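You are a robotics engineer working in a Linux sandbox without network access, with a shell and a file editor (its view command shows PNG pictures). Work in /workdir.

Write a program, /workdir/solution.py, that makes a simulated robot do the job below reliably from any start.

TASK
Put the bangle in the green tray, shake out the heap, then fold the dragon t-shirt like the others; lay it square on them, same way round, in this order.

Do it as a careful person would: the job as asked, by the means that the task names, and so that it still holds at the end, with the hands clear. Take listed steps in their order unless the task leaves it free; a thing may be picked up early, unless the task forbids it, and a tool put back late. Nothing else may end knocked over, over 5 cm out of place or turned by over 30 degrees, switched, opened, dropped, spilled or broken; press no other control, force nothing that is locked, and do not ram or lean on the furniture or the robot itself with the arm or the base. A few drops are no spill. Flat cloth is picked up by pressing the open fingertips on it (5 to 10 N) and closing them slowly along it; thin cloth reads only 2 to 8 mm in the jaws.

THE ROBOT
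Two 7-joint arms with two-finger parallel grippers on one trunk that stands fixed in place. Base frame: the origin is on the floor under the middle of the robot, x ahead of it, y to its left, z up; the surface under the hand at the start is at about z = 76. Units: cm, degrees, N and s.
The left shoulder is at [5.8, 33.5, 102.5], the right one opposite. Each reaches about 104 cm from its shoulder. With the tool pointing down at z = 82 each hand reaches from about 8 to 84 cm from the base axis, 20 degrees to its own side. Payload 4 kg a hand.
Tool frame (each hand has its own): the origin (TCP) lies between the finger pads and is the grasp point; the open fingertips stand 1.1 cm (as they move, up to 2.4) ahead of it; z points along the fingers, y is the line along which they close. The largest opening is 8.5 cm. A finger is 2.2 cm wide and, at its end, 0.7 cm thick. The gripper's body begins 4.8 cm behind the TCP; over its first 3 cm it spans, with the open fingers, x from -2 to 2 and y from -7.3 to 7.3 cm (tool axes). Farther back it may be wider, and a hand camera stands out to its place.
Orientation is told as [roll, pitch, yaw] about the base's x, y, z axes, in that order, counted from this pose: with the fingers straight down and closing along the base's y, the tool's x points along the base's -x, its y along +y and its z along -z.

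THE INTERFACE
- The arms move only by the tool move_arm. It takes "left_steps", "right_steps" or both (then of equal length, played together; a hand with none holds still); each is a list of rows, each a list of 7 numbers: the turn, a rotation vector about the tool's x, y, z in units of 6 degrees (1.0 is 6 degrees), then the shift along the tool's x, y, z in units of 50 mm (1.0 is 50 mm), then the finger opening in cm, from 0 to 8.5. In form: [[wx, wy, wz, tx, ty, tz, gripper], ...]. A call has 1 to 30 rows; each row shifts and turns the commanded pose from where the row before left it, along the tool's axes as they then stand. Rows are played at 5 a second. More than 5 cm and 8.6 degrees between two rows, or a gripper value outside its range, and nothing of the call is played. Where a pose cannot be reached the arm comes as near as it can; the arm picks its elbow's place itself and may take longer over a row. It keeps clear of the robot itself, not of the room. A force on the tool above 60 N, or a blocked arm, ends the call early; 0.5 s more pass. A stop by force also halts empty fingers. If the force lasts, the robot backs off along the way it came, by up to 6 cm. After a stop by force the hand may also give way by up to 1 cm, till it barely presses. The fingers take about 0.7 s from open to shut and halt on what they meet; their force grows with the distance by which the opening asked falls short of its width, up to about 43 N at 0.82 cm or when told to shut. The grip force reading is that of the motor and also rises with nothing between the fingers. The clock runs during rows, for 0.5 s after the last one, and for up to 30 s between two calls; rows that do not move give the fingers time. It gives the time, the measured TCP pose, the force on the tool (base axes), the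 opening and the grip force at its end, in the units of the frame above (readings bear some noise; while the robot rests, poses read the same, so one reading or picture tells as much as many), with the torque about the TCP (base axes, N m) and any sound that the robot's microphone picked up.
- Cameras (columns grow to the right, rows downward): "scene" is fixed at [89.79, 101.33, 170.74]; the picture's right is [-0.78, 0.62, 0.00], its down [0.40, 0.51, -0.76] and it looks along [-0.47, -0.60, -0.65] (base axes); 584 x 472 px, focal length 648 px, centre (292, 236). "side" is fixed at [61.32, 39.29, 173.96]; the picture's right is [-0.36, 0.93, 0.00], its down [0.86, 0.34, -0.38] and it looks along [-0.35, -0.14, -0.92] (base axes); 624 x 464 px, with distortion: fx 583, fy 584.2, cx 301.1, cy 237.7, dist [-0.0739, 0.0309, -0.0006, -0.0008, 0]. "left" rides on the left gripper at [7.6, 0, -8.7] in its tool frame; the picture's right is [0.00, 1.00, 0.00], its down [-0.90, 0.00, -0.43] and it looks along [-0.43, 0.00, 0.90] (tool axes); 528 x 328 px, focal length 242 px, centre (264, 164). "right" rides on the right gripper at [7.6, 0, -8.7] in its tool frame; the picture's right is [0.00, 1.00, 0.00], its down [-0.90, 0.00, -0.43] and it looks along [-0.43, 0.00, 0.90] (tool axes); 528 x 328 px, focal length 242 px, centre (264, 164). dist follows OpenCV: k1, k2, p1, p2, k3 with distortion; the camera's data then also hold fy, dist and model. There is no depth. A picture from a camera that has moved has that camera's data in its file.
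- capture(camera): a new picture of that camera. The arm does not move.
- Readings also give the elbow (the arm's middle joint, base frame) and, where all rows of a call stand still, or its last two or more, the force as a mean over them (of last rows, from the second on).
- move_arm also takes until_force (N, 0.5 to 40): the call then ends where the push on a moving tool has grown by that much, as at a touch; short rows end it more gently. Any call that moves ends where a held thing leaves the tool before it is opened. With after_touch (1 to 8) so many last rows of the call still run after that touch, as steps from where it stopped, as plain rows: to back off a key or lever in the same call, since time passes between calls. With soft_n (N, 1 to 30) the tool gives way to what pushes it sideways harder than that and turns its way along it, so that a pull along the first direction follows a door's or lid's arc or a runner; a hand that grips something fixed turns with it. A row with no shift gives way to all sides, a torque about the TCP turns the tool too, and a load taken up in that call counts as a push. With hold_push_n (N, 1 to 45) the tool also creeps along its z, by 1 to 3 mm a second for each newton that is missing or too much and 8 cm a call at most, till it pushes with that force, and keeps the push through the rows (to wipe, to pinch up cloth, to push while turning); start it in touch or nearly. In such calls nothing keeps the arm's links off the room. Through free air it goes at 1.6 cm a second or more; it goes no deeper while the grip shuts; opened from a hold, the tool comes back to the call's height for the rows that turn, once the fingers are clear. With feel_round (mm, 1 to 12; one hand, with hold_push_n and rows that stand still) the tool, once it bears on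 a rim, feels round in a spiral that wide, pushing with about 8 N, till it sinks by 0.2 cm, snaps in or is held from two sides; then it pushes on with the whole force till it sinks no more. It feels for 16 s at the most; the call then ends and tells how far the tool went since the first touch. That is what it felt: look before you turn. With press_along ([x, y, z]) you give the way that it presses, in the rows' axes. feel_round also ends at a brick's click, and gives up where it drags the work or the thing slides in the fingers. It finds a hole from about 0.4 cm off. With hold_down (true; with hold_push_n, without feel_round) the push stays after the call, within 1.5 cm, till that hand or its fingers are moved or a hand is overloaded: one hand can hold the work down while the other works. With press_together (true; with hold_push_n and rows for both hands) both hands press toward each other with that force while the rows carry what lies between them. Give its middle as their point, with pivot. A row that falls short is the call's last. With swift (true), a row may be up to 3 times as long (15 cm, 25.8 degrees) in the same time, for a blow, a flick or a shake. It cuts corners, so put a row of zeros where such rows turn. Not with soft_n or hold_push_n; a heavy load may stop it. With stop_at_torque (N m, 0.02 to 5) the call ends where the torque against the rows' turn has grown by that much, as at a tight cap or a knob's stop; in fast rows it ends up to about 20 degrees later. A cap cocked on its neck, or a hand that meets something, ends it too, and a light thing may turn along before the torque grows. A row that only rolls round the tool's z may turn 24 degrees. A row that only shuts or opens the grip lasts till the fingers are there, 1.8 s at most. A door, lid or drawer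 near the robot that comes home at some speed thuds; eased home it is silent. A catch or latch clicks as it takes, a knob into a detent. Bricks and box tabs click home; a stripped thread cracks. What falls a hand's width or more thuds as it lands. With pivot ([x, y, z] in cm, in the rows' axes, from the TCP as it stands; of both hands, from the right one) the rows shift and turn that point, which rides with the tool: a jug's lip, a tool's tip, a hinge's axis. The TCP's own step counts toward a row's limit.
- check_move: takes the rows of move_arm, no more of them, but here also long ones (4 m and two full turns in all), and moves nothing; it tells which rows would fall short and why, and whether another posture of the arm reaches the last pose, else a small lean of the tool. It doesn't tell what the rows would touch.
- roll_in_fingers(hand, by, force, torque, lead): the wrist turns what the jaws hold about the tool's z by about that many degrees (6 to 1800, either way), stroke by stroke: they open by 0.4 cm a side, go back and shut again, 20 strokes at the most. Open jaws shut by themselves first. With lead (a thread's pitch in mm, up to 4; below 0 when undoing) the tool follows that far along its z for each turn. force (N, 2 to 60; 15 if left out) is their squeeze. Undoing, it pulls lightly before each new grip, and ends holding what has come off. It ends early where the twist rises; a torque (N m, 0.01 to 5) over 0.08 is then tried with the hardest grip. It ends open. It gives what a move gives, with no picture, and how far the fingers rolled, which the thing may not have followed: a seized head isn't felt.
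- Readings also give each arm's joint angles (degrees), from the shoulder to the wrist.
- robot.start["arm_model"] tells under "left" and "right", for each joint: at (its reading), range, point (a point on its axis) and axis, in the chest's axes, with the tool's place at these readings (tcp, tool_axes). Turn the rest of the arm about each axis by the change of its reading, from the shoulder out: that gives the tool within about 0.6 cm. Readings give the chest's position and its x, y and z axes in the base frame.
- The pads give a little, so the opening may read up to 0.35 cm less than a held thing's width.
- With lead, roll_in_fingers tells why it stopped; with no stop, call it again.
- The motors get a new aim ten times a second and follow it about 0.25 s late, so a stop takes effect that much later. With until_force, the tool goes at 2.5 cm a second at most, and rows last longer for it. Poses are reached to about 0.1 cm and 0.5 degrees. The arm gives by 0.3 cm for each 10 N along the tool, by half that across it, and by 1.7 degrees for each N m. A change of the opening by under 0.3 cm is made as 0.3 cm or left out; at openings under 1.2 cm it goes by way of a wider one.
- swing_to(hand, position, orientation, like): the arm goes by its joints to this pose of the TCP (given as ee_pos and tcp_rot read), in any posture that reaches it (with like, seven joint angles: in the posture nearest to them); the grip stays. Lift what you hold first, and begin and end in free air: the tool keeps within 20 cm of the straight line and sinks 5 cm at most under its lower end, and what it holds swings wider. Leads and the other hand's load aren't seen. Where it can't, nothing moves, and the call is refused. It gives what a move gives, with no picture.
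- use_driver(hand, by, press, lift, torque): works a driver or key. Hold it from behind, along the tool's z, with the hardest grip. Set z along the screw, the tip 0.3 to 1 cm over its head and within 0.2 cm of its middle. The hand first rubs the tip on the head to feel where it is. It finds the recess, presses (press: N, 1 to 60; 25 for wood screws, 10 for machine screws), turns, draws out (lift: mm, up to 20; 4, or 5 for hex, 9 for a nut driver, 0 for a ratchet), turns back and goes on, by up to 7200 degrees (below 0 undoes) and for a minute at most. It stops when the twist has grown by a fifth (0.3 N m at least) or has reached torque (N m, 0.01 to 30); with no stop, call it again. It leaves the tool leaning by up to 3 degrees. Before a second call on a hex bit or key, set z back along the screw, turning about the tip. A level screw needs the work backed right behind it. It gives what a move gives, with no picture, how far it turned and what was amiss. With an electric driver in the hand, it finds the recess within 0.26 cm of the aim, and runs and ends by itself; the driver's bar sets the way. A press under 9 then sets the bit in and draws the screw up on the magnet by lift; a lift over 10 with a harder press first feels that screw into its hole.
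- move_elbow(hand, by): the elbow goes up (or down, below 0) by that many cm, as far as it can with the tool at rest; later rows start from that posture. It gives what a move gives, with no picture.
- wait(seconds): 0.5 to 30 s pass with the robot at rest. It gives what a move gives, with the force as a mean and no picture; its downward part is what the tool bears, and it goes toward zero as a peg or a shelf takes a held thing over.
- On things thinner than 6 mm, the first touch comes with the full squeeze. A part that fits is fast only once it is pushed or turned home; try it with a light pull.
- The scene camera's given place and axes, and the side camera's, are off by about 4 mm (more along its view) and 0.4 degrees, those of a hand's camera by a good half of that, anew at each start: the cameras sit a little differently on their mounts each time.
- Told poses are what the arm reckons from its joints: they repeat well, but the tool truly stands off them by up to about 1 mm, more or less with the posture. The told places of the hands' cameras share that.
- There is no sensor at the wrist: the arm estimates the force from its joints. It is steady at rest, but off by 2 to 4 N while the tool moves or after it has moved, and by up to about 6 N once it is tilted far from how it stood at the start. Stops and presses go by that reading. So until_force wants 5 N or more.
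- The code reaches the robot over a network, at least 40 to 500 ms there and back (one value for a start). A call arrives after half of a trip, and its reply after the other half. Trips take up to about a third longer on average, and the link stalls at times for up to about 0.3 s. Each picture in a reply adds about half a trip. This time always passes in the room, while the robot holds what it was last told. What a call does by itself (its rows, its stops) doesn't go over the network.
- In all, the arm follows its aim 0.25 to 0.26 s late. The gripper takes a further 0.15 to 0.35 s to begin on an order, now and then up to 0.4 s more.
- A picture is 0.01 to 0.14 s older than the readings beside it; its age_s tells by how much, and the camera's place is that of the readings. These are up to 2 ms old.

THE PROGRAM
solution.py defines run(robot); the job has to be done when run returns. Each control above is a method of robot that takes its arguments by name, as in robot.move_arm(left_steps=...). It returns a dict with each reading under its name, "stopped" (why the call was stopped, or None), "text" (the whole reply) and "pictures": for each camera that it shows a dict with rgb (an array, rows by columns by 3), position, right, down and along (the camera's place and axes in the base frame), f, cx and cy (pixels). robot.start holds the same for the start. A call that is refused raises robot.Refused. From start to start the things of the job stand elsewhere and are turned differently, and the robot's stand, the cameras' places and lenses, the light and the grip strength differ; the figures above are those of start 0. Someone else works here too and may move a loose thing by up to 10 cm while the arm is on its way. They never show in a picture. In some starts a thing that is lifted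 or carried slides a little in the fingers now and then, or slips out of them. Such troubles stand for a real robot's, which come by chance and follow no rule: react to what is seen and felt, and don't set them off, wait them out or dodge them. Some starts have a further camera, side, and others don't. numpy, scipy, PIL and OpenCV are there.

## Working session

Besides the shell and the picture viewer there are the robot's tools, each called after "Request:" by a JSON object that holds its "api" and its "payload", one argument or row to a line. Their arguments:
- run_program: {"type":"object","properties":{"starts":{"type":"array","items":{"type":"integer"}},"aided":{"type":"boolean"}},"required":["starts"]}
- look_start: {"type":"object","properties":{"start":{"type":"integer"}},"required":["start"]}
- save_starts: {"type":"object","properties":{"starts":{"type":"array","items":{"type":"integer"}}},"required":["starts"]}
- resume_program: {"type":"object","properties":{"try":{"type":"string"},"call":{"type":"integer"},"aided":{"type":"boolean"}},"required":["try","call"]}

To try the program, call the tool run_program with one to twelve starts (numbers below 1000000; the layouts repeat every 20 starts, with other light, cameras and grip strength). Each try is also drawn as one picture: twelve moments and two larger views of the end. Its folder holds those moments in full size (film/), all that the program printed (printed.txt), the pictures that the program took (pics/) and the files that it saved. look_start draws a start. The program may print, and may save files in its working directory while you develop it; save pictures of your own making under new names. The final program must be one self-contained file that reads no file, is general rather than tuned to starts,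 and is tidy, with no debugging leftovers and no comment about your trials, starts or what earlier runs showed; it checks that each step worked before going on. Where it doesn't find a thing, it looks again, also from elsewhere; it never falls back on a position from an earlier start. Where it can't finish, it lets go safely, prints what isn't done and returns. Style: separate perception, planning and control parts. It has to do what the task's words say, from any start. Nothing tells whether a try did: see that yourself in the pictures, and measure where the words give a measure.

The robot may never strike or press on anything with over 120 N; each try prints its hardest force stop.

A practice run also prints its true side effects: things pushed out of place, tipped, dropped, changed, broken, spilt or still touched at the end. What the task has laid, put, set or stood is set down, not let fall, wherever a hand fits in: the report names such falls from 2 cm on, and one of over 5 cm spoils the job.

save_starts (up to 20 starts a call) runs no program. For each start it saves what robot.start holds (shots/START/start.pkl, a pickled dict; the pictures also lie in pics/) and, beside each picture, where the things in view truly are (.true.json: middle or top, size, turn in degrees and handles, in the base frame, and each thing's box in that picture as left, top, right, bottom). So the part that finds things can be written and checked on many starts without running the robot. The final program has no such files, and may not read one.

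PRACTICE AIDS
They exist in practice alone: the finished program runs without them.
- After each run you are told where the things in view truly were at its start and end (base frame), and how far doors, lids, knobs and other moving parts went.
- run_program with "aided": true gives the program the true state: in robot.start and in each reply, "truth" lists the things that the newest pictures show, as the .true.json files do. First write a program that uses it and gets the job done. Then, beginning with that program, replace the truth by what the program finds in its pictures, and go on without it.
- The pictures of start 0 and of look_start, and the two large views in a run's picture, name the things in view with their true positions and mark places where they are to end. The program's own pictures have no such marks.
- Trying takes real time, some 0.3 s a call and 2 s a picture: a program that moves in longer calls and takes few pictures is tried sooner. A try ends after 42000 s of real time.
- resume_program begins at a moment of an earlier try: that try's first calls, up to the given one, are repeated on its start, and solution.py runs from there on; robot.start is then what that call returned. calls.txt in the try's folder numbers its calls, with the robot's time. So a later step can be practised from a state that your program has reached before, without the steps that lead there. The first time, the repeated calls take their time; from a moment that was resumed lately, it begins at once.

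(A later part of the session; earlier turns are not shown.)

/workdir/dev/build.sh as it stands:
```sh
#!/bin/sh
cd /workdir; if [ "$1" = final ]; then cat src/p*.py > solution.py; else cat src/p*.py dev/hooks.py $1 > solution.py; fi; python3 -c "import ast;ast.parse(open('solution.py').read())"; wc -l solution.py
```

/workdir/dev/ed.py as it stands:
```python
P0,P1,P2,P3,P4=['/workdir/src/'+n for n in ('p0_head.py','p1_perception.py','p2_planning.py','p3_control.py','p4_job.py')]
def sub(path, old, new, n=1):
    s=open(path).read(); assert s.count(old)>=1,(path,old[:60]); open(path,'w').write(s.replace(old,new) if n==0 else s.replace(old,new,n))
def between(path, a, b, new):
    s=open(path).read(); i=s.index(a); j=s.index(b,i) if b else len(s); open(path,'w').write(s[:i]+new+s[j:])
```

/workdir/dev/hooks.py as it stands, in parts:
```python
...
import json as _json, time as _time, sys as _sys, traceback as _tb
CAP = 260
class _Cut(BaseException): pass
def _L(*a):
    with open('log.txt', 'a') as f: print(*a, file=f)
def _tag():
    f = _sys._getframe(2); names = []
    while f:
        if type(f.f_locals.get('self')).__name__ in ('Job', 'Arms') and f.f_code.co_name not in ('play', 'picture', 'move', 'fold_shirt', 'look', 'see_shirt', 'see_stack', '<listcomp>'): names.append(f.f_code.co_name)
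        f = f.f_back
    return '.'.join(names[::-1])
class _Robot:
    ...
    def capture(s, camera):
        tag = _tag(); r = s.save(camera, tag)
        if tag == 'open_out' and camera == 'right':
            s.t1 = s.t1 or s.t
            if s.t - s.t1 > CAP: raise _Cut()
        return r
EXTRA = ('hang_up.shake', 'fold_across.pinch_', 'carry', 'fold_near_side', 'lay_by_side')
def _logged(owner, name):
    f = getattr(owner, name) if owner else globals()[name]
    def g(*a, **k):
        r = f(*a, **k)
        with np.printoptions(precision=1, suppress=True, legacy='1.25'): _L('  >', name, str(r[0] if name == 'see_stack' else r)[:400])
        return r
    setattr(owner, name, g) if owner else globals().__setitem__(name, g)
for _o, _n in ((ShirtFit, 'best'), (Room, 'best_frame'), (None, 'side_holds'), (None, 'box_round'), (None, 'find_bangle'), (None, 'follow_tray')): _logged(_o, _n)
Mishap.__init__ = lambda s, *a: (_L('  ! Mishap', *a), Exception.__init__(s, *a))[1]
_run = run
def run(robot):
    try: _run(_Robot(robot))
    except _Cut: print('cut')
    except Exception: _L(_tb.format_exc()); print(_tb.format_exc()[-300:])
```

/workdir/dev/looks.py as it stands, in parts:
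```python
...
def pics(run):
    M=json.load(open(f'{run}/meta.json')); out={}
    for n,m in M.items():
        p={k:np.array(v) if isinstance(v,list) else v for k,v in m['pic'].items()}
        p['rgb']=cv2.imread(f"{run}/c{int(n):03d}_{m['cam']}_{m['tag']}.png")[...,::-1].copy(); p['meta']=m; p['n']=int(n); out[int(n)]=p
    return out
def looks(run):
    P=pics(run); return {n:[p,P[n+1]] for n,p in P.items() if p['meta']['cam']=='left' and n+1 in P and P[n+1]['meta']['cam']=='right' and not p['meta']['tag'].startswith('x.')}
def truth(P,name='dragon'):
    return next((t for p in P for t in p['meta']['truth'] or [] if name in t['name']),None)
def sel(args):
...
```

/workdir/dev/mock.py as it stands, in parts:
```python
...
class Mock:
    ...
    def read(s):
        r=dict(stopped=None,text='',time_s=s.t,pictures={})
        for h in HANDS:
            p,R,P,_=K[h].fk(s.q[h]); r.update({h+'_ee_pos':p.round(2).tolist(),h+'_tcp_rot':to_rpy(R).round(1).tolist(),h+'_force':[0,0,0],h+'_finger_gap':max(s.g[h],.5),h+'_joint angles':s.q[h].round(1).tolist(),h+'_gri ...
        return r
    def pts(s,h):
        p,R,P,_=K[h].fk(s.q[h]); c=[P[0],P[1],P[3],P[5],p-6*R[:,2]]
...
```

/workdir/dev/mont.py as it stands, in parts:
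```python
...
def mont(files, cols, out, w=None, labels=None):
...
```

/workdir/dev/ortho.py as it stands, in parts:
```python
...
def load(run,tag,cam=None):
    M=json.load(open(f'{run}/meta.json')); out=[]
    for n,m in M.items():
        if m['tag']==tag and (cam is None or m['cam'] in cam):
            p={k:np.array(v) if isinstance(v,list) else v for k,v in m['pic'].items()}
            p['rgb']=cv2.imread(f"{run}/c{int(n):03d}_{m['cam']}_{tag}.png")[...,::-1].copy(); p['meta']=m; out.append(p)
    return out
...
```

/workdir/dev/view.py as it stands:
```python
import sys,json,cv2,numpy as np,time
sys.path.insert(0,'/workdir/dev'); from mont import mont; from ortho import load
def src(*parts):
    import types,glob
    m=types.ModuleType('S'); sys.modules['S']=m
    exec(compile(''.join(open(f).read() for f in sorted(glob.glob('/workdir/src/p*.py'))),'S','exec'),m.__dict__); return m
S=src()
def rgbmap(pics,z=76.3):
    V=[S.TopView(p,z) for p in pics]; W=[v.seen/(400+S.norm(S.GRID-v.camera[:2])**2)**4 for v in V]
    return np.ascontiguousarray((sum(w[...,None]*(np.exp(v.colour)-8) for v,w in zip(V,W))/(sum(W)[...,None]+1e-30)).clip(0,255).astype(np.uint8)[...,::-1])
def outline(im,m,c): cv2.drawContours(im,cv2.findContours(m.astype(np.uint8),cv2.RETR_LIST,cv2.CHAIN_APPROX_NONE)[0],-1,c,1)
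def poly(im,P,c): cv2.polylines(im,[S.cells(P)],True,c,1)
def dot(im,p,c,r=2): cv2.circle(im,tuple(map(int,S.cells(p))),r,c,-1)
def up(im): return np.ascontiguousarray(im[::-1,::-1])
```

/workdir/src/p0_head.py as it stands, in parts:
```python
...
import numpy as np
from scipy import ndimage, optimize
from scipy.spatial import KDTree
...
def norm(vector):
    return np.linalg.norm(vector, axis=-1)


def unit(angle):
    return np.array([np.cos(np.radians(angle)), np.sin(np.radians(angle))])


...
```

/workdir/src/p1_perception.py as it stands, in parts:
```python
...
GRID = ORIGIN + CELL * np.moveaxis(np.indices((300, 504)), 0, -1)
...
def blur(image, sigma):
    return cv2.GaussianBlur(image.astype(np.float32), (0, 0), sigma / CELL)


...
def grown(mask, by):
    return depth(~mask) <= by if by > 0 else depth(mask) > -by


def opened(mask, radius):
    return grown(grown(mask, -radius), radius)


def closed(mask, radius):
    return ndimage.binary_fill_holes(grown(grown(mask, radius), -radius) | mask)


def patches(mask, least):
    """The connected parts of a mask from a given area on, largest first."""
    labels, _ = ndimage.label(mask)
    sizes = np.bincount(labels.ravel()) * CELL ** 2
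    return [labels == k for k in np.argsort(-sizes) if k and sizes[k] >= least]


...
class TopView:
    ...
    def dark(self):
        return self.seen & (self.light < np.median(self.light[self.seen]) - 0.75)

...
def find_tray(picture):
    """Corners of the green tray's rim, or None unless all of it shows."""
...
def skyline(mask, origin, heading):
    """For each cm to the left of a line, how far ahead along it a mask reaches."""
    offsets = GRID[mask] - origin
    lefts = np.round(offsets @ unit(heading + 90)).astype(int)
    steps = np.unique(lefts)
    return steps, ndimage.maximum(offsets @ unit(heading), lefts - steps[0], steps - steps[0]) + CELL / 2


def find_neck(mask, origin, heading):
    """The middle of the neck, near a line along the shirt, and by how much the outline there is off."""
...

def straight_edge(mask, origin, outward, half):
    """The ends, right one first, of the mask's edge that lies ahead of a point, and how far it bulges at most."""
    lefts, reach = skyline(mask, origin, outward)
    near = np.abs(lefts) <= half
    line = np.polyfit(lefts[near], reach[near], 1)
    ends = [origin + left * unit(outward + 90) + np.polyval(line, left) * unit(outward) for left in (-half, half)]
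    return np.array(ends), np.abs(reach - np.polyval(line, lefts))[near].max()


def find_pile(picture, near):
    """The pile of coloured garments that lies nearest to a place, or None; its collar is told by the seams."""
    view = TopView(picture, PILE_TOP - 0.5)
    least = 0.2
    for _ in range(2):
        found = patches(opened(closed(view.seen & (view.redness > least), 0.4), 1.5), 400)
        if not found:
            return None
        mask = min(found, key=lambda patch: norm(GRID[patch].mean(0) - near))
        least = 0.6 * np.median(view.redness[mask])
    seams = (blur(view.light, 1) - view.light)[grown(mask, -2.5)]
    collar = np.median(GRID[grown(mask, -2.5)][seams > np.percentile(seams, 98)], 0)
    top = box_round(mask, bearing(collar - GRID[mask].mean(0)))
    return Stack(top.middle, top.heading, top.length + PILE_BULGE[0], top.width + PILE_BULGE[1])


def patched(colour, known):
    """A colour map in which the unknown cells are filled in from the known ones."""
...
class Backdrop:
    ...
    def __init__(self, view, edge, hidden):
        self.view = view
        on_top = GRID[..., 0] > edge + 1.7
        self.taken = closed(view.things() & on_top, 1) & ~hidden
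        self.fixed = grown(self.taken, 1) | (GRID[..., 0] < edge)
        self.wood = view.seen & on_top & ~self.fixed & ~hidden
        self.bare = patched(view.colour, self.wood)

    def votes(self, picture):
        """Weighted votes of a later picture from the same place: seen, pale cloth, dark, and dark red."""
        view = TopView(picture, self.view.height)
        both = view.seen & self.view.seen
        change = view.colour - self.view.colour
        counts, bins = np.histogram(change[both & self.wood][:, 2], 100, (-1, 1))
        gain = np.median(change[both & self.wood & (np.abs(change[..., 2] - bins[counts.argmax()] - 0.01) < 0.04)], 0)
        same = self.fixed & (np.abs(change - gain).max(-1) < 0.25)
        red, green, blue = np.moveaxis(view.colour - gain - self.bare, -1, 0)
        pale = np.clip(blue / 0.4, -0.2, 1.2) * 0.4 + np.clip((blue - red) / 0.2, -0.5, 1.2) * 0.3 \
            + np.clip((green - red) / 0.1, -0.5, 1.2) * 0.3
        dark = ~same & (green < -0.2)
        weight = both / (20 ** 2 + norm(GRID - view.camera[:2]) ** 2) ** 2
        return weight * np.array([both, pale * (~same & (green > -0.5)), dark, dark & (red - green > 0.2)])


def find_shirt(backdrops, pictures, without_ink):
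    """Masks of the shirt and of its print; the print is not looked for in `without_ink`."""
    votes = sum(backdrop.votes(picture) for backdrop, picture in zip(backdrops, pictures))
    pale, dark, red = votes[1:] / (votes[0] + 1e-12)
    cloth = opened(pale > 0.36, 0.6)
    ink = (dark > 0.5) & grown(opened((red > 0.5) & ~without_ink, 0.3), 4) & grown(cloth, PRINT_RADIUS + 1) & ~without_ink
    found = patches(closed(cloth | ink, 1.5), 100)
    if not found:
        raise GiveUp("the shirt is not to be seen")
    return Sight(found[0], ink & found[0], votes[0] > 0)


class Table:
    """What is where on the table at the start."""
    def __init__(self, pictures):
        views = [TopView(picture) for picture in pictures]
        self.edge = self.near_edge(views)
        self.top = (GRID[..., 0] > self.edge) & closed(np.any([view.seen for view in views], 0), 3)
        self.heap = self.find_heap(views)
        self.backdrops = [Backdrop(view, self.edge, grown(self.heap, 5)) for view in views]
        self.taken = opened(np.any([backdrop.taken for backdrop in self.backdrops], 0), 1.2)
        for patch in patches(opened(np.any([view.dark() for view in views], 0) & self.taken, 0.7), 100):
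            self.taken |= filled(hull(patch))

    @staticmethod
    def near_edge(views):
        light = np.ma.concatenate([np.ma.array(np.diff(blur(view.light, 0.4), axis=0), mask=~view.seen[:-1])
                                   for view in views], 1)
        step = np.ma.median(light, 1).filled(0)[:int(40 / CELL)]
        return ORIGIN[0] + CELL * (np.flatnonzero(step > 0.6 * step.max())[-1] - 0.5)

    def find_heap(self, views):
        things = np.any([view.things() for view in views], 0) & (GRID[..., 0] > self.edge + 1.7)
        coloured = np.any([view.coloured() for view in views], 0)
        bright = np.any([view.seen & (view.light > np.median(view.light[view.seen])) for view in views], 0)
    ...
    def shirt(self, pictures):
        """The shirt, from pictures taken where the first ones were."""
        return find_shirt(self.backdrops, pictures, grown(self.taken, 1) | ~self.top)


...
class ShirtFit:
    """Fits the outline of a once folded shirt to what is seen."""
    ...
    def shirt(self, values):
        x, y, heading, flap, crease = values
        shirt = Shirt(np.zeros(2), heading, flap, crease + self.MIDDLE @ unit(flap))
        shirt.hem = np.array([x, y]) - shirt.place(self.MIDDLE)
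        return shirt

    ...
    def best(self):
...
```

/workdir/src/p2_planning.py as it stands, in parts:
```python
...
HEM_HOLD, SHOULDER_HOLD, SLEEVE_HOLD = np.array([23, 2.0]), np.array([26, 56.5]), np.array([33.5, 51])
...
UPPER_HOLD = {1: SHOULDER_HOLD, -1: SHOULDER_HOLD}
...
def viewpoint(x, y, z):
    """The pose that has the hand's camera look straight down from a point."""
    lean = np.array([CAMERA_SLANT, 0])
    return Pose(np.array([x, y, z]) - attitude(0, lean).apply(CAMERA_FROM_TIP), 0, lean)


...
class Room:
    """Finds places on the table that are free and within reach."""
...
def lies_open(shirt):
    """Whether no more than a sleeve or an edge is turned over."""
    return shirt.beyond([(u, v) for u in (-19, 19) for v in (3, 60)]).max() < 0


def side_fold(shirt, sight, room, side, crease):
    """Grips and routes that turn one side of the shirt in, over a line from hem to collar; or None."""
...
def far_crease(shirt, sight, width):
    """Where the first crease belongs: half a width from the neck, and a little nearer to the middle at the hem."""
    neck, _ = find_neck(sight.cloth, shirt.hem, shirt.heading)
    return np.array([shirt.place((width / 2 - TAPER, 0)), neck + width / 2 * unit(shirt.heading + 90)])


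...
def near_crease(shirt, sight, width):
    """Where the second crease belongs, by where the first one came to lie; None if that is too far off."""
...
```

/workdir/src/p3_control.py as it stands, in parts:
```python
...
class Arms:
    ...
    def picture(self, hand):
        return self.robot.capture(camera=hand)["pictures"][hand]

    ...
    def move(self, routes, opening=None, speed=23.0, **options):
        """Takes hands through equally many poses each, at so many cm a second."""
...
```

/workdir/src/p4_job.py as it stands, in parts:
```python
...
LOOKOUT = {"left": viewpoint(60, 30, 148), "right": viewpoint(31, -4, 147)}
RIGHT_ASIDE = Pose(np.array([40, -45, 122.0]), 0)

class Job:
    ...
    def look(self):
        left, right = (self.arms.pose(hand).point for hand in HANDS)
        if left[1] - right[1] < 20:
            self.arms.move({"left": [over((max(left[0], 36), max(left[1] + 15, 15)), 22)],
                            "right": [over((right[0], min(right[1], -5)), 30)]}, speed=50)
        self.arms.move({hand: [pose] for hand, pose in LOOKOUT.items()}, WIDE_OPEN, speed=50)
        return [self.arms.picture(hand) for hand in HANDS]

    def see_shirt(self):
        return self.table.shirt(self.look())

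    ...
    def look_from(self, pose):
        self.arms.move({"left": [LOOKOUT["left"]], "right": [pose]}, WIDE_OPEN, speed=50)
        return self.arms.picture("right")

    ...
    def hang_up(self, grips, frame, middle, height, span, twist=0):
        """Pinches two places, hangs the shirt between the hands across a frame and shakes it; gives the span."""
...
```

```bash
cd /workdir/dev; cat > t_fold.py <<'E'
from looks import *
ims=[];lab=[]
for s,ns in ((5,(81,103)),(2,(105,87)),(0,(63,)),(12,(115,)),(19,(115,133)),(3,(103,))):
    L=looks(f'/workdir/runs/007_start{s}'); T=S.Table(L[min(L)]); R=S.Room(T)
    for n in ns:
        g=T.shirt(L[n]); sh=S.ShirtFit(g).best(); im=rgbmap(L[n]); outline(im,T.taken,(255,255,0)); outline(im,R.clearance>0,(255,0,255)); outline(im,g.cloth,(0,160,0))
        nk,e=S.find_neck(g.cloth,sh.hem,sh.heading); dot(im,nk,(0,0,255),3)
        for side,c in ((1,S.far_crease(sh,g,28.2)),(-1,S.near_crease(sh,g,28.2))):
            if c is not None:
                poly(im,c,(255,0,0)); p=S.side_fold(sh,g,R,side,c)
                for h in S.HANDS if p else (): poly(im,np.array([p[0][h].point,p[1][h][-1].point]),(0,0,0))
        ims.append(up(im)[:270,20:400]); lab.append(f'{s}:{n} {sh.misfit:.3f} up{sh.face_up:d} open{S.lies_open(sh):d} e{e:.2f}')
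mont(ims,3,'/workdir/tmp/m.png',420,lab)
E
python3 t_fold.py 2>&1 | tail -4
```

```text
(no output)
```

View /workdir/tmp/m.png

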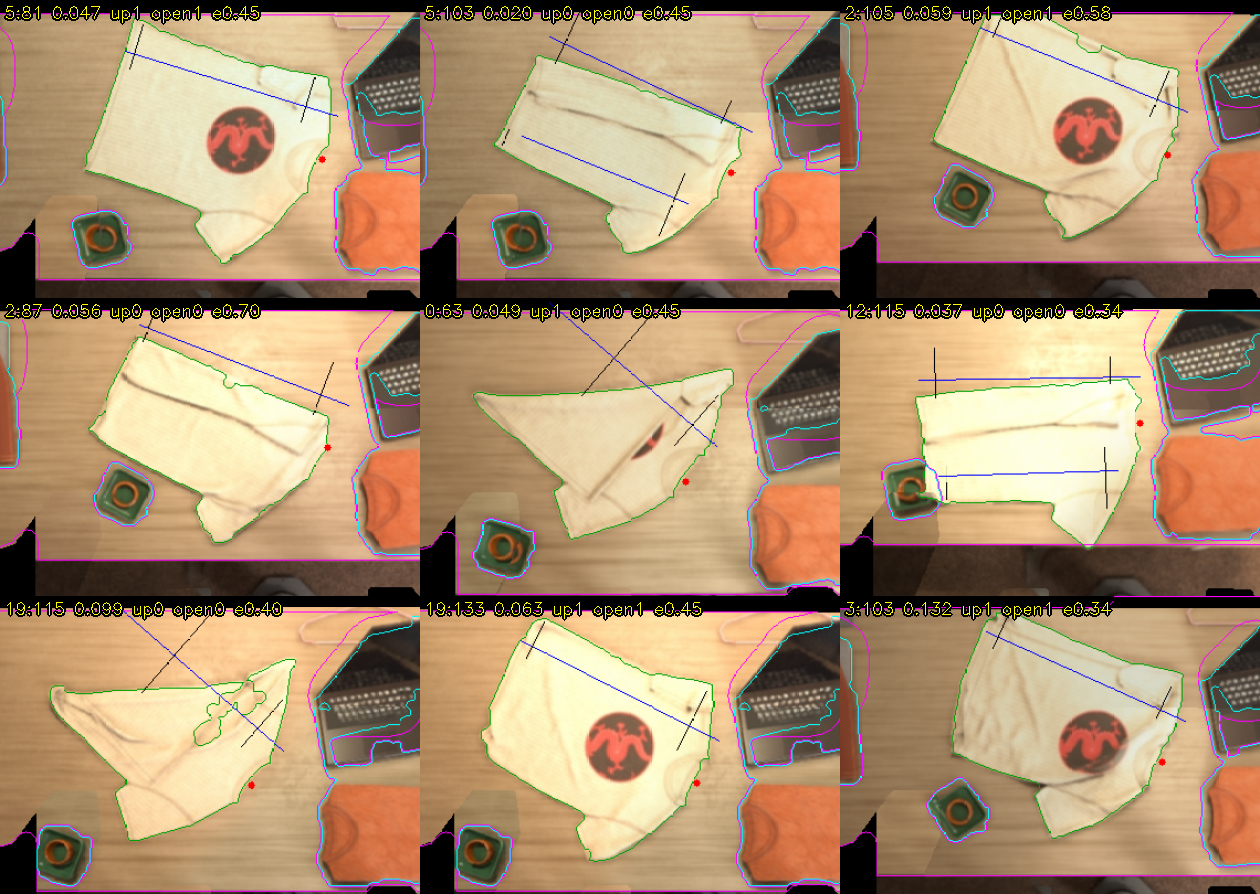

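```bash
cd /workdir; python3 - <<'E'
import sys; sys.path.insert(0,'dev')
from ed import *
between(P1,"        self.taken = opened(np.any([backdrop.taken","\n    @staticmethod\n    def near_edge",'''        things = np.any([backdrop.taken for backdrop in self.backdrops], 0)
        bulky = opened(closed(np.any([view.dark() for view in views], 0) & things, 1), 4)
        self.taken = opened(things | closed(things & grown(bulky, 16), 7), 1.2)
''')
sub(P1,"        self.bare = patched(view.colour, self.wood)\n","""        self.bare = patched(view.colour, self.wood)
        glare = np.maximum(blur(self.bare[..., 2], 2) - np.median(self.bare[self.wood, 2]), 0)
        self.weight = np.exp(-10 * glare) / (20 ** 2 + norm(GRID - view.camera[:2]) ** 2) ** 2
""")
sub(P1,"""        weight = both / (20 ** 2 + norm(GRID - view.camera[:2]) ** 2) ** 2
        return weight * np""","        return both * self.weight * np")
sub(P1,"(votes[0] + 1e-12)","(votes[0] + 1e-20)")
between(P1,"def straight_edge(","def find_pile(",'''def straight_edge(mask, origin, outward, half):
    """The ends, right one first, of the mask's edge that lies ahead of a point, and how far it bulges at most."""
    lefts, reach = skyline(mask, origin, outward)
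    near = np.abs(lefts) <= half
    line = stats.theilslopes(reach[near], lefts[near], method="joint")[:2]
    ends = [origin + left * unit(outward + 90) + np.polyval(line, left) * unit(outward) for left in (-half, half)]
    return np.array(ends), (reach - np.polyval(line, lefts))[near].max()


''')
sub(P0,"ndimage, optimize","ndimage, optimize, stats")
H='dev/hooks.py'
sub(H,"CAP = 260","CAP = 100 * 60")
between(H,"        if tag == 'open_out' and camera","        return r\nEXTRA","        if tag == 'open_out' and camera == 'right' and _time.time() - s.t0 > CAP: raise _Cut()\n")
between(H,"EXTRA = ","def _logged","""EXTRA = ('lay_by_side.hang_up.shake', 'carry', 'fold_side', 'fold_side.release', 'fold_across.release', 'lay_on_pile.release')
""")
sub(H,"(None, 'box_round'),","(None, 'box_round'), (None, 'flaws'), (None, 'far_crease'), (None, 'near_crease'), (None, 'find_pile'),")
sub(H,"str(r[0] if name == 'see_stack' else r)[:400]","' '.join(str({k: round(float(v), 1) for k, v in r.items()} if name == 'flaws' else r).split())[:400]")
sub(H,"    try: _run(","""    if robot.start['left_ee_pos'][0] * 100 % 2 > 0.5 and robot.start['left_ee_pos'][0] * 100 % 2 < 1.5: UPPER_HOLD[-1] = SLEEVE_HOLD; _L('  # tip')
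    try: _run(""")
E
cd dev; python3 t_fold.py 2>&1 | tail -4; python3 - <<'E'
import pickle
print([n for n in range(20) if .5<pickle.load(open(f'/workdir/shots/{n}/start.pkl','rb'))['left_ee_pos'][0]*100%2<1.5])
from looks import *
for s in (1,18):
    P=pics(f'/workdir/runs/007_start{s}'); print(s,[(n,S.find_tray(p) is not None) for n,p in P.items()])
E
cd ..; python3 dev/mock.py | sed 's/, /,/g; s/  / /g; s/ row.*//; s/SHORT lay_on.*//' | cut -c1-200 | tr '\n' '|'; dev/build.sh
```

```text
[0, 3, 4, 10, 11, 14, 17, 18]
1 [(4, True), (6, True), (8, False), (14, False), (19, True), (21, False), (23, True)]
18 [(4, True), (6, True), (8, False), (14, False), (19, True), (21, True), (23, True)]
0 t=214 head -103 tilts [45,39]|1 t=215 head -107 tilts [47,29]; |2 t=216 head -83 tilts [24,42]|3 t=216 head -81 tilts [23,45]; NEAR lay_on_pile.release 13.6|4 t=215 head -99 tilts [45,45]|5 t=214 head -103 tilts [47,35]|6 t=215 head -103 tilts [44,34]; NEAR lay_on_pile.pinch 12.0|7 t=216 head -87 tilts [31,45]|8 t=216 head -91 tilts [40,45]|9 t=214 head -105 tilts [46,31]; NEAR lay_on_pile.pinch 13.9|10 t=215 head -101 tilts [41,37]; NEAR lay_on_pile.pinch 13.7|11 t=215 head -105 tilts [46,31]; NEAR lay_on_pile.pinch 13.3|12 t=216 head -89 tilts [33,47]|13 t=216 head -87 tilts [31,45]|14 t=217 head -89 tilts [32,42]|15 t=215 head -83 tilts [22,43]|16 t=216 head -103 tilts [44,34]|17 t=217 head -85 tilts [29,42]|18 t=217 head -83 tilts [29,45]; |19 t=214 head -99 tilts [45,41]||1288 solution.py
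```

View /workdir/tmp/m.png

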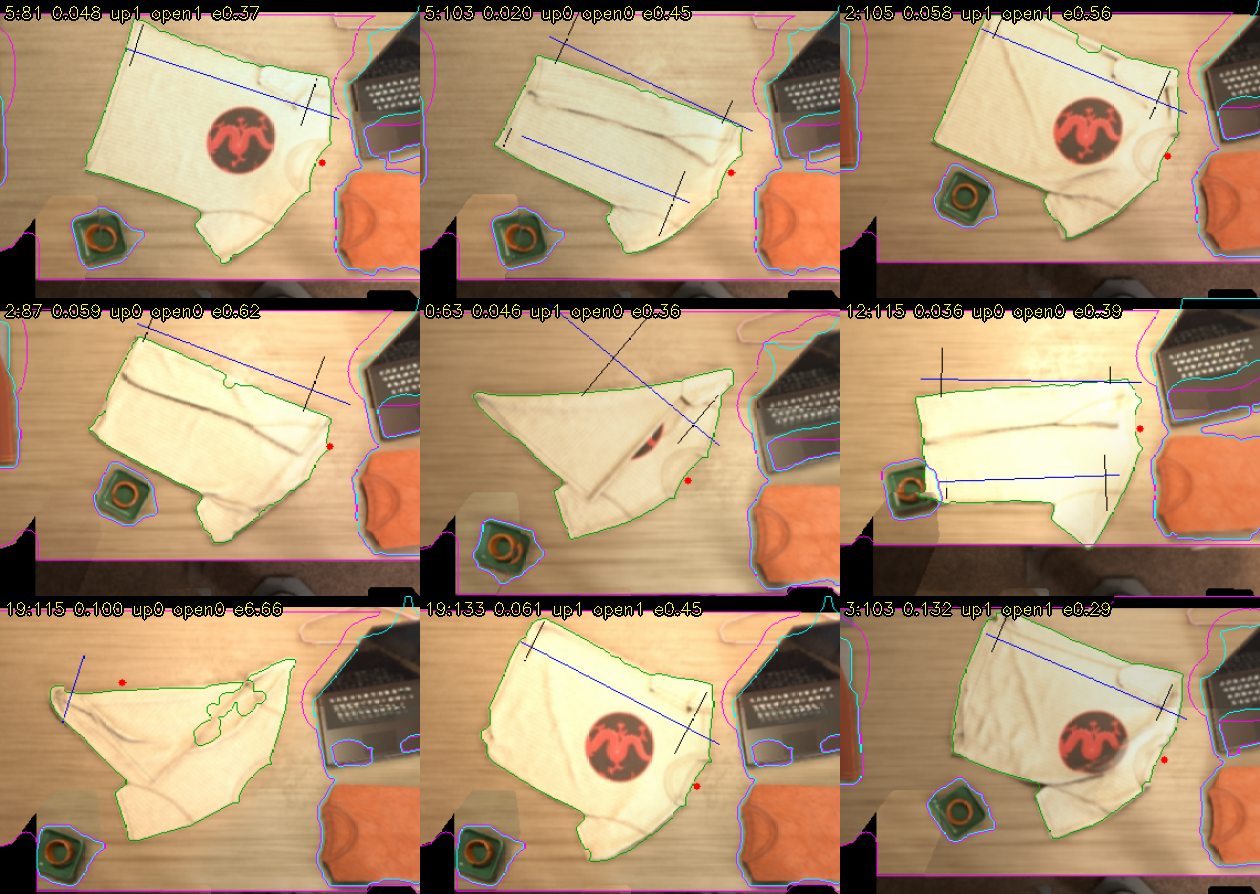

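```bash
cd /workdir/dev; python3 - <<'E'
from looks import *
ims=[]
for s,n in ((19,115),(2,105)):
    L=looks(f'/workdir/runs/007_start{s}'); T=S.Table(L[min(L)])
    for k in (0,1):
        b=T.backdrops[k]; im=rgbmap([L[min(L)][k]]); outline(im,b.fixed,(255,0,0)); ims.append(up(im)[:200,100:400]); ims.append(up(rgbmap([L[n][k]]))[:200,100:400])
        v=b.votes(L[n][k]); ims.append(up((np.clip(v[1]/(v[0]+1e-20),0,1)*255).astype(np.uint8))[:200,100:400])
mont(ims,6,'/workdir/tmp/m.png',240)
E
```

```text
(no output)
```

View /workdir/tmp/m.png

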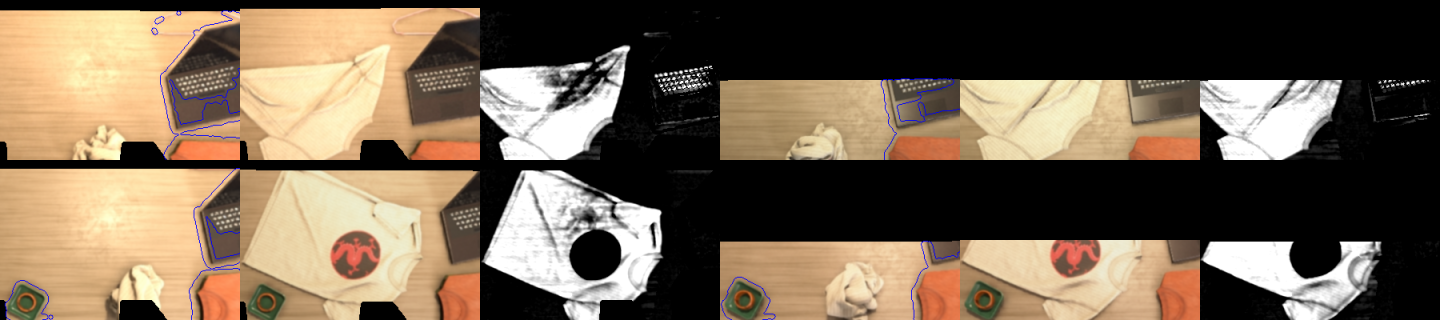

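```bash
cd /workdir; python3 - <<'E'
import sys; sys.path.insert(0,'dev')
from ed import *
sub(P1,"        self.taken = opened(things | closed(things & grown(bulky, 16), 7), 1.2)\n","""        for patch in patches(bulky, 250):
            things |= closed(things & grown(patch, 18), 7)
        self.taken = opened(closed(things, 0.5), 1.2)
""")
sub(P4,"RIGHT_ASIDE = ","FAR_LOOKOUT = viewpoint(58, -12, 147)\nRIGHT_ASIDE = ")
between(P4,"        self.arms.move({hand: [pose] for hand, pose in LOOKOUT.items()}","    def see_shirt",'''        far, near = self.look_from(FAR_LOOKOUT), self.look_from(LOOKOUT["right"])
        return [self.arms.picture("left"), near, far]

''')
H='dev/hooks.py'
sub(H,"'look', 'see_shirt'","'look', 'look_from', '<genexpr>', 'see_shirt'")
sub(H,"tag == 'open_out' and camera == 'right'","tag == 'open_out' and camera == 'left'")
sub('dev/looks.py',"    P=pics(run); return","""    P=pics(run)
    if int(run.split('/')[-1][:3])>7: return {n:[p,P[n-1],P[n-3]] for n,p in P.items() if p['meta']['cam']=='left' and n-1 in P and n-3 in P and P[n-1]['meta']['cam']=='right' and not p['meta']['tag'].startswith('x.')}
    return""")
E
python3 dev/mock.py 0 12 18 19| sed 's/, /,/g; s/  / /g; s/ row.*//' | cut -c1-200; dev/build.sh
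```

```text
0 t=229 head -103 tilts [45,39]
12 t=231 head -89 tilts [33,47]
18 t=232 head -83 tilts [29,45]; SHORT lay_on_pile.carry (1.2,'l',19,20,[43,-64,82],[69,100,7,2,-2,-1,15])
19 t=230 head -99 tilts [45,41]

1291 solution.py
```

Request:
{"api": "run_program", "payload": {
  "starts": [0,1,2,3,5,6,7,8,12,14,18,19],
  "aided": true
}}

```text
start 0: the program ran to its end; ended at 119 s after 70 calls; force stops 0; side effects: none; picture: runs/008_start0/film.png
truly, at the start (base frame, cm): bangle middle [41.4, 37.2, 77.1], turned -179.0 degrees; bangle tray top [36.5, 56.5, 76.5], turned -107.0 degrees; dragon t-shirt middle [46.4, 10.1, 80.3], its own corners (two of the hem, then the upper outer ends) [[52.7, 19.8, 76.2], [47.8, 15.6, 76.1], [35.2, 17.0, 77.1], [44.2, 17.5, 76.1]], the middle of its top edge [40.4, 5.3, 78.3], 13% lying open; green tray middle [36.5, 56.5, 77.2], turned -107.0 degrees
truly, at the end (base frame, cm): bangle middle [39.3, 55.2, 77.6], turned 160.0 degrees; bangle tray top [39.0, 54.4, 76.5], turned -80.0 degrees; dragon t-shirt middle [66.2, 49.6, 78.0], its own corners (two of the hem, then the upper outer ends) [[66.2, 33.0, 76.1], [63.2, 17.4, 77.0], [58.4, 33.9, 76.1], [64.2, 58.2, 76.1]], the middle of its top edge [59.5, 60.1, 76.5], 28% lying open
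Not done (the folds would not come out neatly): the t-shirt is not folded on the pile

start 1: the program ran to its end; ended at 88 s after 49 calls; force stops 0; side effects: none; picture: runs/008_start1/film.png
truly, at the start (base frame, cm): bangle middle [39.7, 31.4, 77.1], turned -147.0 degrees; bangle tray top [42.3, 47.5, 76.5], turned -78.0 degrees; dragon t-shirt middle [44.7, -1.3, 80.3], its own corners (two of the hem, then the upper outer ends) [[51.8, -10.5, 76.2], [49.4, -4.5, 76.1], [54.8, 7.0, 77.1], [52.4, -1.7, 76.1]], the middle of its top edge [42.1, 5.9, 78.3], 13% lying open; green tray middle [42.3, 47.5, 77.2], turned -78.0 degrees
truly, at the end (base frame, cm): bangle middle [42.4, 47.1, 77.6], turned -153.0 degrees; bangle tray top [42.3, 47.5, 76.5], turned -78.0 degrees; dragon t-shirt middle [58.8, 29.3, 78.0], its own corners (two of the hem, then the upper outer ends) [[48.9, 6.5, 78.8], [43.7, 8.8, 76.2], [45.2, 24.2, 76.1], [65.7, 29.1, 79.6]], the middle of its top edge [64.9, 43.3, 76.2], 27% lying open
truly, parts that move: lint roller's sticky roll turns from 0 (shut) to 360 (open) degrees: 0 at the start, 0 to 0 on the way, 0 at the end
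Not done (the folds would not come out neatly): the t-shirt is not folded on the pile

start 2: the program ran to its end; ended at 112 s after 50 calls; force stops 0; side effects: none; picture: runs/008_start2/film.png
truly, at the start (base frame, cm): bangle middle [48.6, 28.5, 77.1], turned 141.0 degrees; bangle tray top [52.2, 44.7, 76.5], turned -118.0 degrees; dragon t-shirt middle [53.8, 0.7, 80.3], its own corners (two of the hem, then the upper outer ends) [[43.0, -3.5, 76.2], [49.4, -2.9, 76.1], [58.9, -11.4, 77.1], [51.2, -6.6, 76.1]], the middle of its top edge [61.5, 1.1, 78.3], 13% lying open; green tray middle [52.2, 44.7, 77.2], turned -118.0 degrees
truly, at the end (base frame, cm): bangle middle [52.1, 44.6, 77.6], turned 140.0 degrees; bangle tray top [52.2, 44.7, 76.5], turned -118.0 degrees; dragon t-shirt middle [76.3, 32.7, 78.3], its own corners (two of the hem, then the upper outer ends) [[53.6, 21.1, 76.3], [53.5, 13.3, 76.2], [75.7, 18.1, 76.1], [71.7, 33.6, 81.5]], the middle of its top edge [91.0, 34.7, 76.3], 25% lying open
Not done (the folds would not come out neatly): the t-shirt is not folded on the pile

start 3: the program ran to its end; ended at 96 s after 48 calls; force stops 0; side effects: none; picture: runs/008_start3/film.png
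truly, at the start (base frame, cm): bangle middle [41.0, 24.8, 77.1], turned -82.0 degrees; bangle tray top [47.1, 46.7, 76.5], turned -56.0 degrees; dragon t-shirt middle [48.7, 0.5, 80.3], its own corners (two of the hem, then the upper outer ends) [[38.7, -5.2, 76.2], [44.9, -3.7, 76.1], [55.5, -10.7, 77.1], [47.2, -7.1, 76.1]], the middle of its top edge [56.3, 2.1, 78.3], 13% lying open; green tray middle [47.1, 46.7, 77.2], turned -56.0 degrees
truly, at the end (base frame, cm): bangle middle [47.0, 46.5, 77.6], turned -82.0 degrees; bangle tray top [47.1, 46.7, 76.5], turned -56.0 degrees; dragon t-shirt middle [68.3, 38.9, 78.0], its own corners (two of the hem, then the upper outer ends) [[55.2, 20.3, 76.2], [53.8, 12.8, 77.7], [68.6, 22.7, 80.7], [65.7, 39.6, 79.9]], the middle of its top edge [77.3, 45.1, 79.2], 26% lying open
Not done (the folds would not come out neatly): the t-shirt is not folded on the pile

start 5: the program ran to its end; ended at 93 s after 49 calls; force stops 0; side effects: none; picture: runs/008_start5/film.png
truly, at the start (base frame, cm): bangle middle [43.1, 33.0, 77.1], turned -71.0 degrees; bangle tray top [39.9, 52.0, 76.5], turned -75.0 degrees; dragon t-shirt middle [48.8, 5.5, 80.3], its own corners (two of the hem, then the upper outer ends) [[38.5, 0.1, 76.2], [44.8, 1.4, 76.1], [55.2, -5.9, 77.1], [47.0, -2.0, 76.1]], the middle of its top edge [56.3, 6.9, 78.3], 13% lying open; green tray middle [39.9, 52.0, 77.2], turned -75.0 degrees
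truly, at the end (base frame, cm): bangle middle [39.7, 51.8, 77.6], turned -70.0 degrees; bangle tray top [39.9, 52.0, 76.5], turned -75.0 degrees; dragon t-shirt middle [61.6, 47.3, 77.9], its own corners (two of the hem, then the upper outer ends) [[45.8, 25.6, 78.3], [55.4, 18.3, 77.3], [68.4, 30.9, 78.0], [59.3, 50.0, 79.5]], the middle of its top edge [68.9, 53.2, 79.4], 28% lying open
Not done (the folds would not come out neatly): the t-shirt is not folded on the pile

start 6: the program ran to its end; ended at 99 s after 48 calls; force stops 0; side effects: none; picture: runs/008_start6/film.png
truly, at the start (base frame, cm): bangle middle [43.0, 24.1, 77.1], turned -15.0 degrees; bangle tray top [34.7, 47.1, 76.5], turned -113.0 degrees; dragon t-shirt middle [44.6, -0.1, 80.1], its own corners (two of the hem, then the upper outer ends) [[43.5, 14.1, 76.2], [46.3, 0.5, 76.1], [34.3, 4.9, 76.3], [49.2, 9.3, 76.1]], the middle of its top edge [49.1, -13.4, 76.9], 13% lying open; green tray middle [34.7, 47.1, 77.2], turned -113.0 degrees
truly, at the end (base frame, cm): bangle middle [34.7, 46.9, 77.6], turned -17.0 degrees; bangle tray top [34.7, 47.1, 76.5], turned -113.0 degrees; dragon t-shirt middle [62.3, 44.3, 78.2], its own corners (two of the hem, then the upper outer ends) [[63.9, 46.8, 76.5], [59.7, 45.6, 79.8], [54.3, 32.9, 78.4], [49.7, 21.6, 76.2]], the middle of its top edge [66.2, 28.0, 76.2], 24% lying open
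Not done (the folds would not come out neatly): the t-shirt is not folded on the pile

start 7: the program ran to its end; ended at 92 s after 49 calls; force stops 0; side effects: none; picture: runs/008_start7/film.png
truly, at the start (base frame, cm): bangle middle [53.5, 35.2, 77.1], turned 133.0 degrees; bangle tray top [55.8, 50.3, 76.5], turned -114.0 degrees; dragon t-shirt middle [60.1, 8.6, 80.3], its own corners (two of the hem, then the upper outer ends) [[69.6, 2.0, 76.2], [65.6, 7.0, 76.1], [67.3, 19.6, 77.1], [67.6, 10.6, 76.1]], the middle of its top edge [55.4, 14.7, 78.3], 13% lying open; green tray middle [55.8, 50.3, 77.2], turned -114.0 degrees
truly, at the end (base frame, cm): bangle middle [56.0, 50.5, 77.6], turned 133.0 degrees; bangle tray top [55.8, 50.3, 76.5], turned -114.0 degrees; dragon t-shirt middle [78.8, 35.1, 78.0], its own corners (two of the hem, then the upper outer ends) [[66.7, 12.4, 78.2], [62.9, 15.3, 77.5], [61.6, 32.8, 76.1], [91.1, 31.9, 76.1]], the middle of its top edge [89.9, 45.1, 76.2], 30% lying open
Not done (the folds would not come out neatly): the t-shirt is not folded on the pile

start 8: the program ran to its end; ended at 93 s after 50 calls; force stops 0; side effects: none; picture: runs/008_start8/film.png
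truly, at the start (base frame, cm): bangle middle [58.9, 44.7, 77.1], turned -161.0 degrees; bangle tray top [55.6, 68.0, 76.5], turned -99.0 degrees; dragon t-shirt middle [58.7, 15.4, 80.3], its own corners (two of the hem, then the upper outer ends) [[49.0, 9.0, 76.2], [55.2, 10.9, 76.1], [66.2, 4.6, 77.1], [57.7, 7.8, 76.1]], the middle of its top edge [66.1, 17.5, 78.3], 13% lying open; green tray middle [55.6, 68.0, 77.2], turned -99.0 degrees
truly, at the end (base frame, cm): bangle middle [55.5, 68.4, 77.6], turned -163.0 degrees; bangle tray top [55.6, 68.0, 76.5], turned -99.0 degrees; dragon t-shirt middle [72.3, 51.9, 78.0], its own corners (two of the hem, then the upper outer ends) [[55.8, 34.7, 80.2], [53.4, 29.9, 76.6], [66.3, 36.5, 78.5], [74.5, 54.0, 80.4]], the middle of its top edge [85.0, 54.6, 76.9], 28% lying open
Not done (the folds would not come out neatly): the t-shirt is not folded on the pile

start 12: the program ran to its end; ended at 107 s after 51 calls; force stops 0; side effects: none; picture: runs/008_start12/film.png
truly, at the start (base frame, cm): bangle middle [55.9, 40.8, 77.1], turned -77.0 degrees; bangle tray top [54.0, 60.3, 76.5], turned -76.0 degrees; dragon t-shirt middle [59.7, 15.2, 80.1], its own corners (two of the hem, then the upper outer ends) [[70.4, 24.6, 76.2], [61.2, 14.3, 76.1], [57.5, 26.5, 76.3], [70.0, 17.1, 76.1]], the middle of its top edge [51.7, 3.7, 76.9], 13% lying open; folded orange t-shirt middle [54.8, -30.3, 78.9], turned 1.0 degrees
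truly, at the end (base frame, cm): bangle middle [54.1, 60.6, 77.6], turned -85.0 degrees; bangle tray top [54.0, 60.3, 76.5], turned -76.0 degrees; dragon t-shirt middle [78.3, 51.6, 78.2], its own corners (two of the hem, then the upper outer ends) [[72.1, 52.4, 76.2], [71.1, 58.3, 77.5], [67.7, 41.6, 76.5], [68.6, 40.7, 76.1]], the middle of its top edge [65.7, 31.2, 76.8], 22% lying open
Not done (the folds would not come out neatly): the t-shirt is not folded on the pile

start 14: the program ran to its end; ended at 111 s after 48 calls; force stops 0; side effects: none; picture: runs/008_start14/film.png
truly, at the start (base frame, cm): bangle middle [58.0, 29.4, 77.1], turned -168.0 degrees; bangle tray top [55.2, 55.8, 76.5], turned -91.0 degrees; dragon t-shirt middle [60.2, 5.3, 80.1], its own corners (two of the hem, then the upper outer ends) [[70.3, -4.7, 76.2], [59.4, 3.7, 76.1], [71.3, 8.3, 76.3], [62.9, -4.8, 76.1]], the middle of its top edge [48.2, 12.4, 76.9], 13% lying open; green tray middle [55.2, 55.8, 77.2], turned -91.0 degrees
truly, at the end (base frame, cm): bangle middle [55.3, 55.7, 77.6], turned -172.0 degrees; bangle tray top [55.2, 55.8, 76.5], turned -91.0 degrees; dragon t-shirt middle [73.8, 37.5, 78.1], its own corners (two of the hem, then the upper outer ends) [[77.4, 36.4, 76.2], [76.9, 46.4, 76.7], [73.2, 30.3, 76.1], [58.8, 12.7, 76.3]], the middle of its top edge [59.9, 26.0, 76.9], 26% lying open
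Not done (the folds would not come out neatly): the t-shirt is not folded on the pile

start 18: the program ran to its end; ended at 106 s after 49 calls; force stops 0; side effects: none; picture: runs/008_start18/film.png
truly, at the start (base frame, cm): bangle middle [58.4, 25.7, 77.1], turned 75.0 degrees; bangle tray top [50.1, 43.4, 76.5], turned -77.0 degrees; dragon t-shirt middle [59.0, -5.9, 80.3], its own corners (two of the hem, then the upper outer ends) [[59.7, -17.5, 76.2], [61.1, -11.2, 76.1], [72.0, -4.7, 77.1], [65.2, -10.6, 76.1]], the middle of its top edge [60.9, 1.5, 78.3], 13% lying open; green tray middle [50.1, 43.4, 77.2], turned -77.0 degrees
truly, at the end (base frame, cm): bangle middle [50.0, 43.7, 77.6], turned 70.0 degrees; bangle tray top [50.1, 43.4, 76.5], turned -77.0 degrees; dragon t-shirt middle [69.1, 31.9, 78.0], its own corners (two of the hem, then the upper outer ends) [[64.9, 7.5, 77.8], [52.8, 8.1, 77.3], [59.5, 24.6, 76.1], [76.0, 28.8, 78.6]], the middle of its top edge [74.7, 41.2, 77.5], 28% lying open
Not done (the folds would not come out neatly): the t-shirt is not folded on the pile

start 19: the program ran to its end; ended at 88 s after 49 calls; force stops 0; side effects: none; picture: runs/008_start19/film.png
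truly, at the start (base frame, cm): bangle middle [34.6, 47.9, 77.1], turned -143.0 degrees; bangle tray top [33.0, 63.5, 76.5], turned -110.0 degrees; dragon t-shirt middle [45.0, 15.4, 80.1], its own corners (two of the hem, then the upper outer ends) [[59.1, 13.3, 76.2], [45.2, 13.6, 76.1], [52.2, 24.4, 76.3], [53.1, 8.8, 76.1]], the middle of its top edge [31.1, 14.0, 76.9], 13% lying open; green tray middle [33.0, 63.5, 77.2], turned -110.0 degrees; folded orange t-shirt middle [39.3, -31.3, 78.9], turned 0.0 degrees; folded green t-shirt middle [39.7, -30.4, 76.9], turned -1.0 degrees
truly, at the end (base frame, cm): bangle middle [32.7, 63.0, 77.6], turned -139.0 degrees; bangle tray top [33.0, 63.5, 76.5], turned -110.0 degrees; dragon t-shirt middle [59.2, 53.2, 77.8], its own corners (two of the hem, then the upper outer ends) [[60.6, 56.8, 76.1], [50.9, 62.8, 77.0], [54.2, 46.7, 76.1], [63.2, 34.7, 76.1]], the middle of its top edge [48.5, 34.8, 76.2], 31% lying open
Not done (the folds would not come out neatly): the t-shirt is not folded on the pile
```

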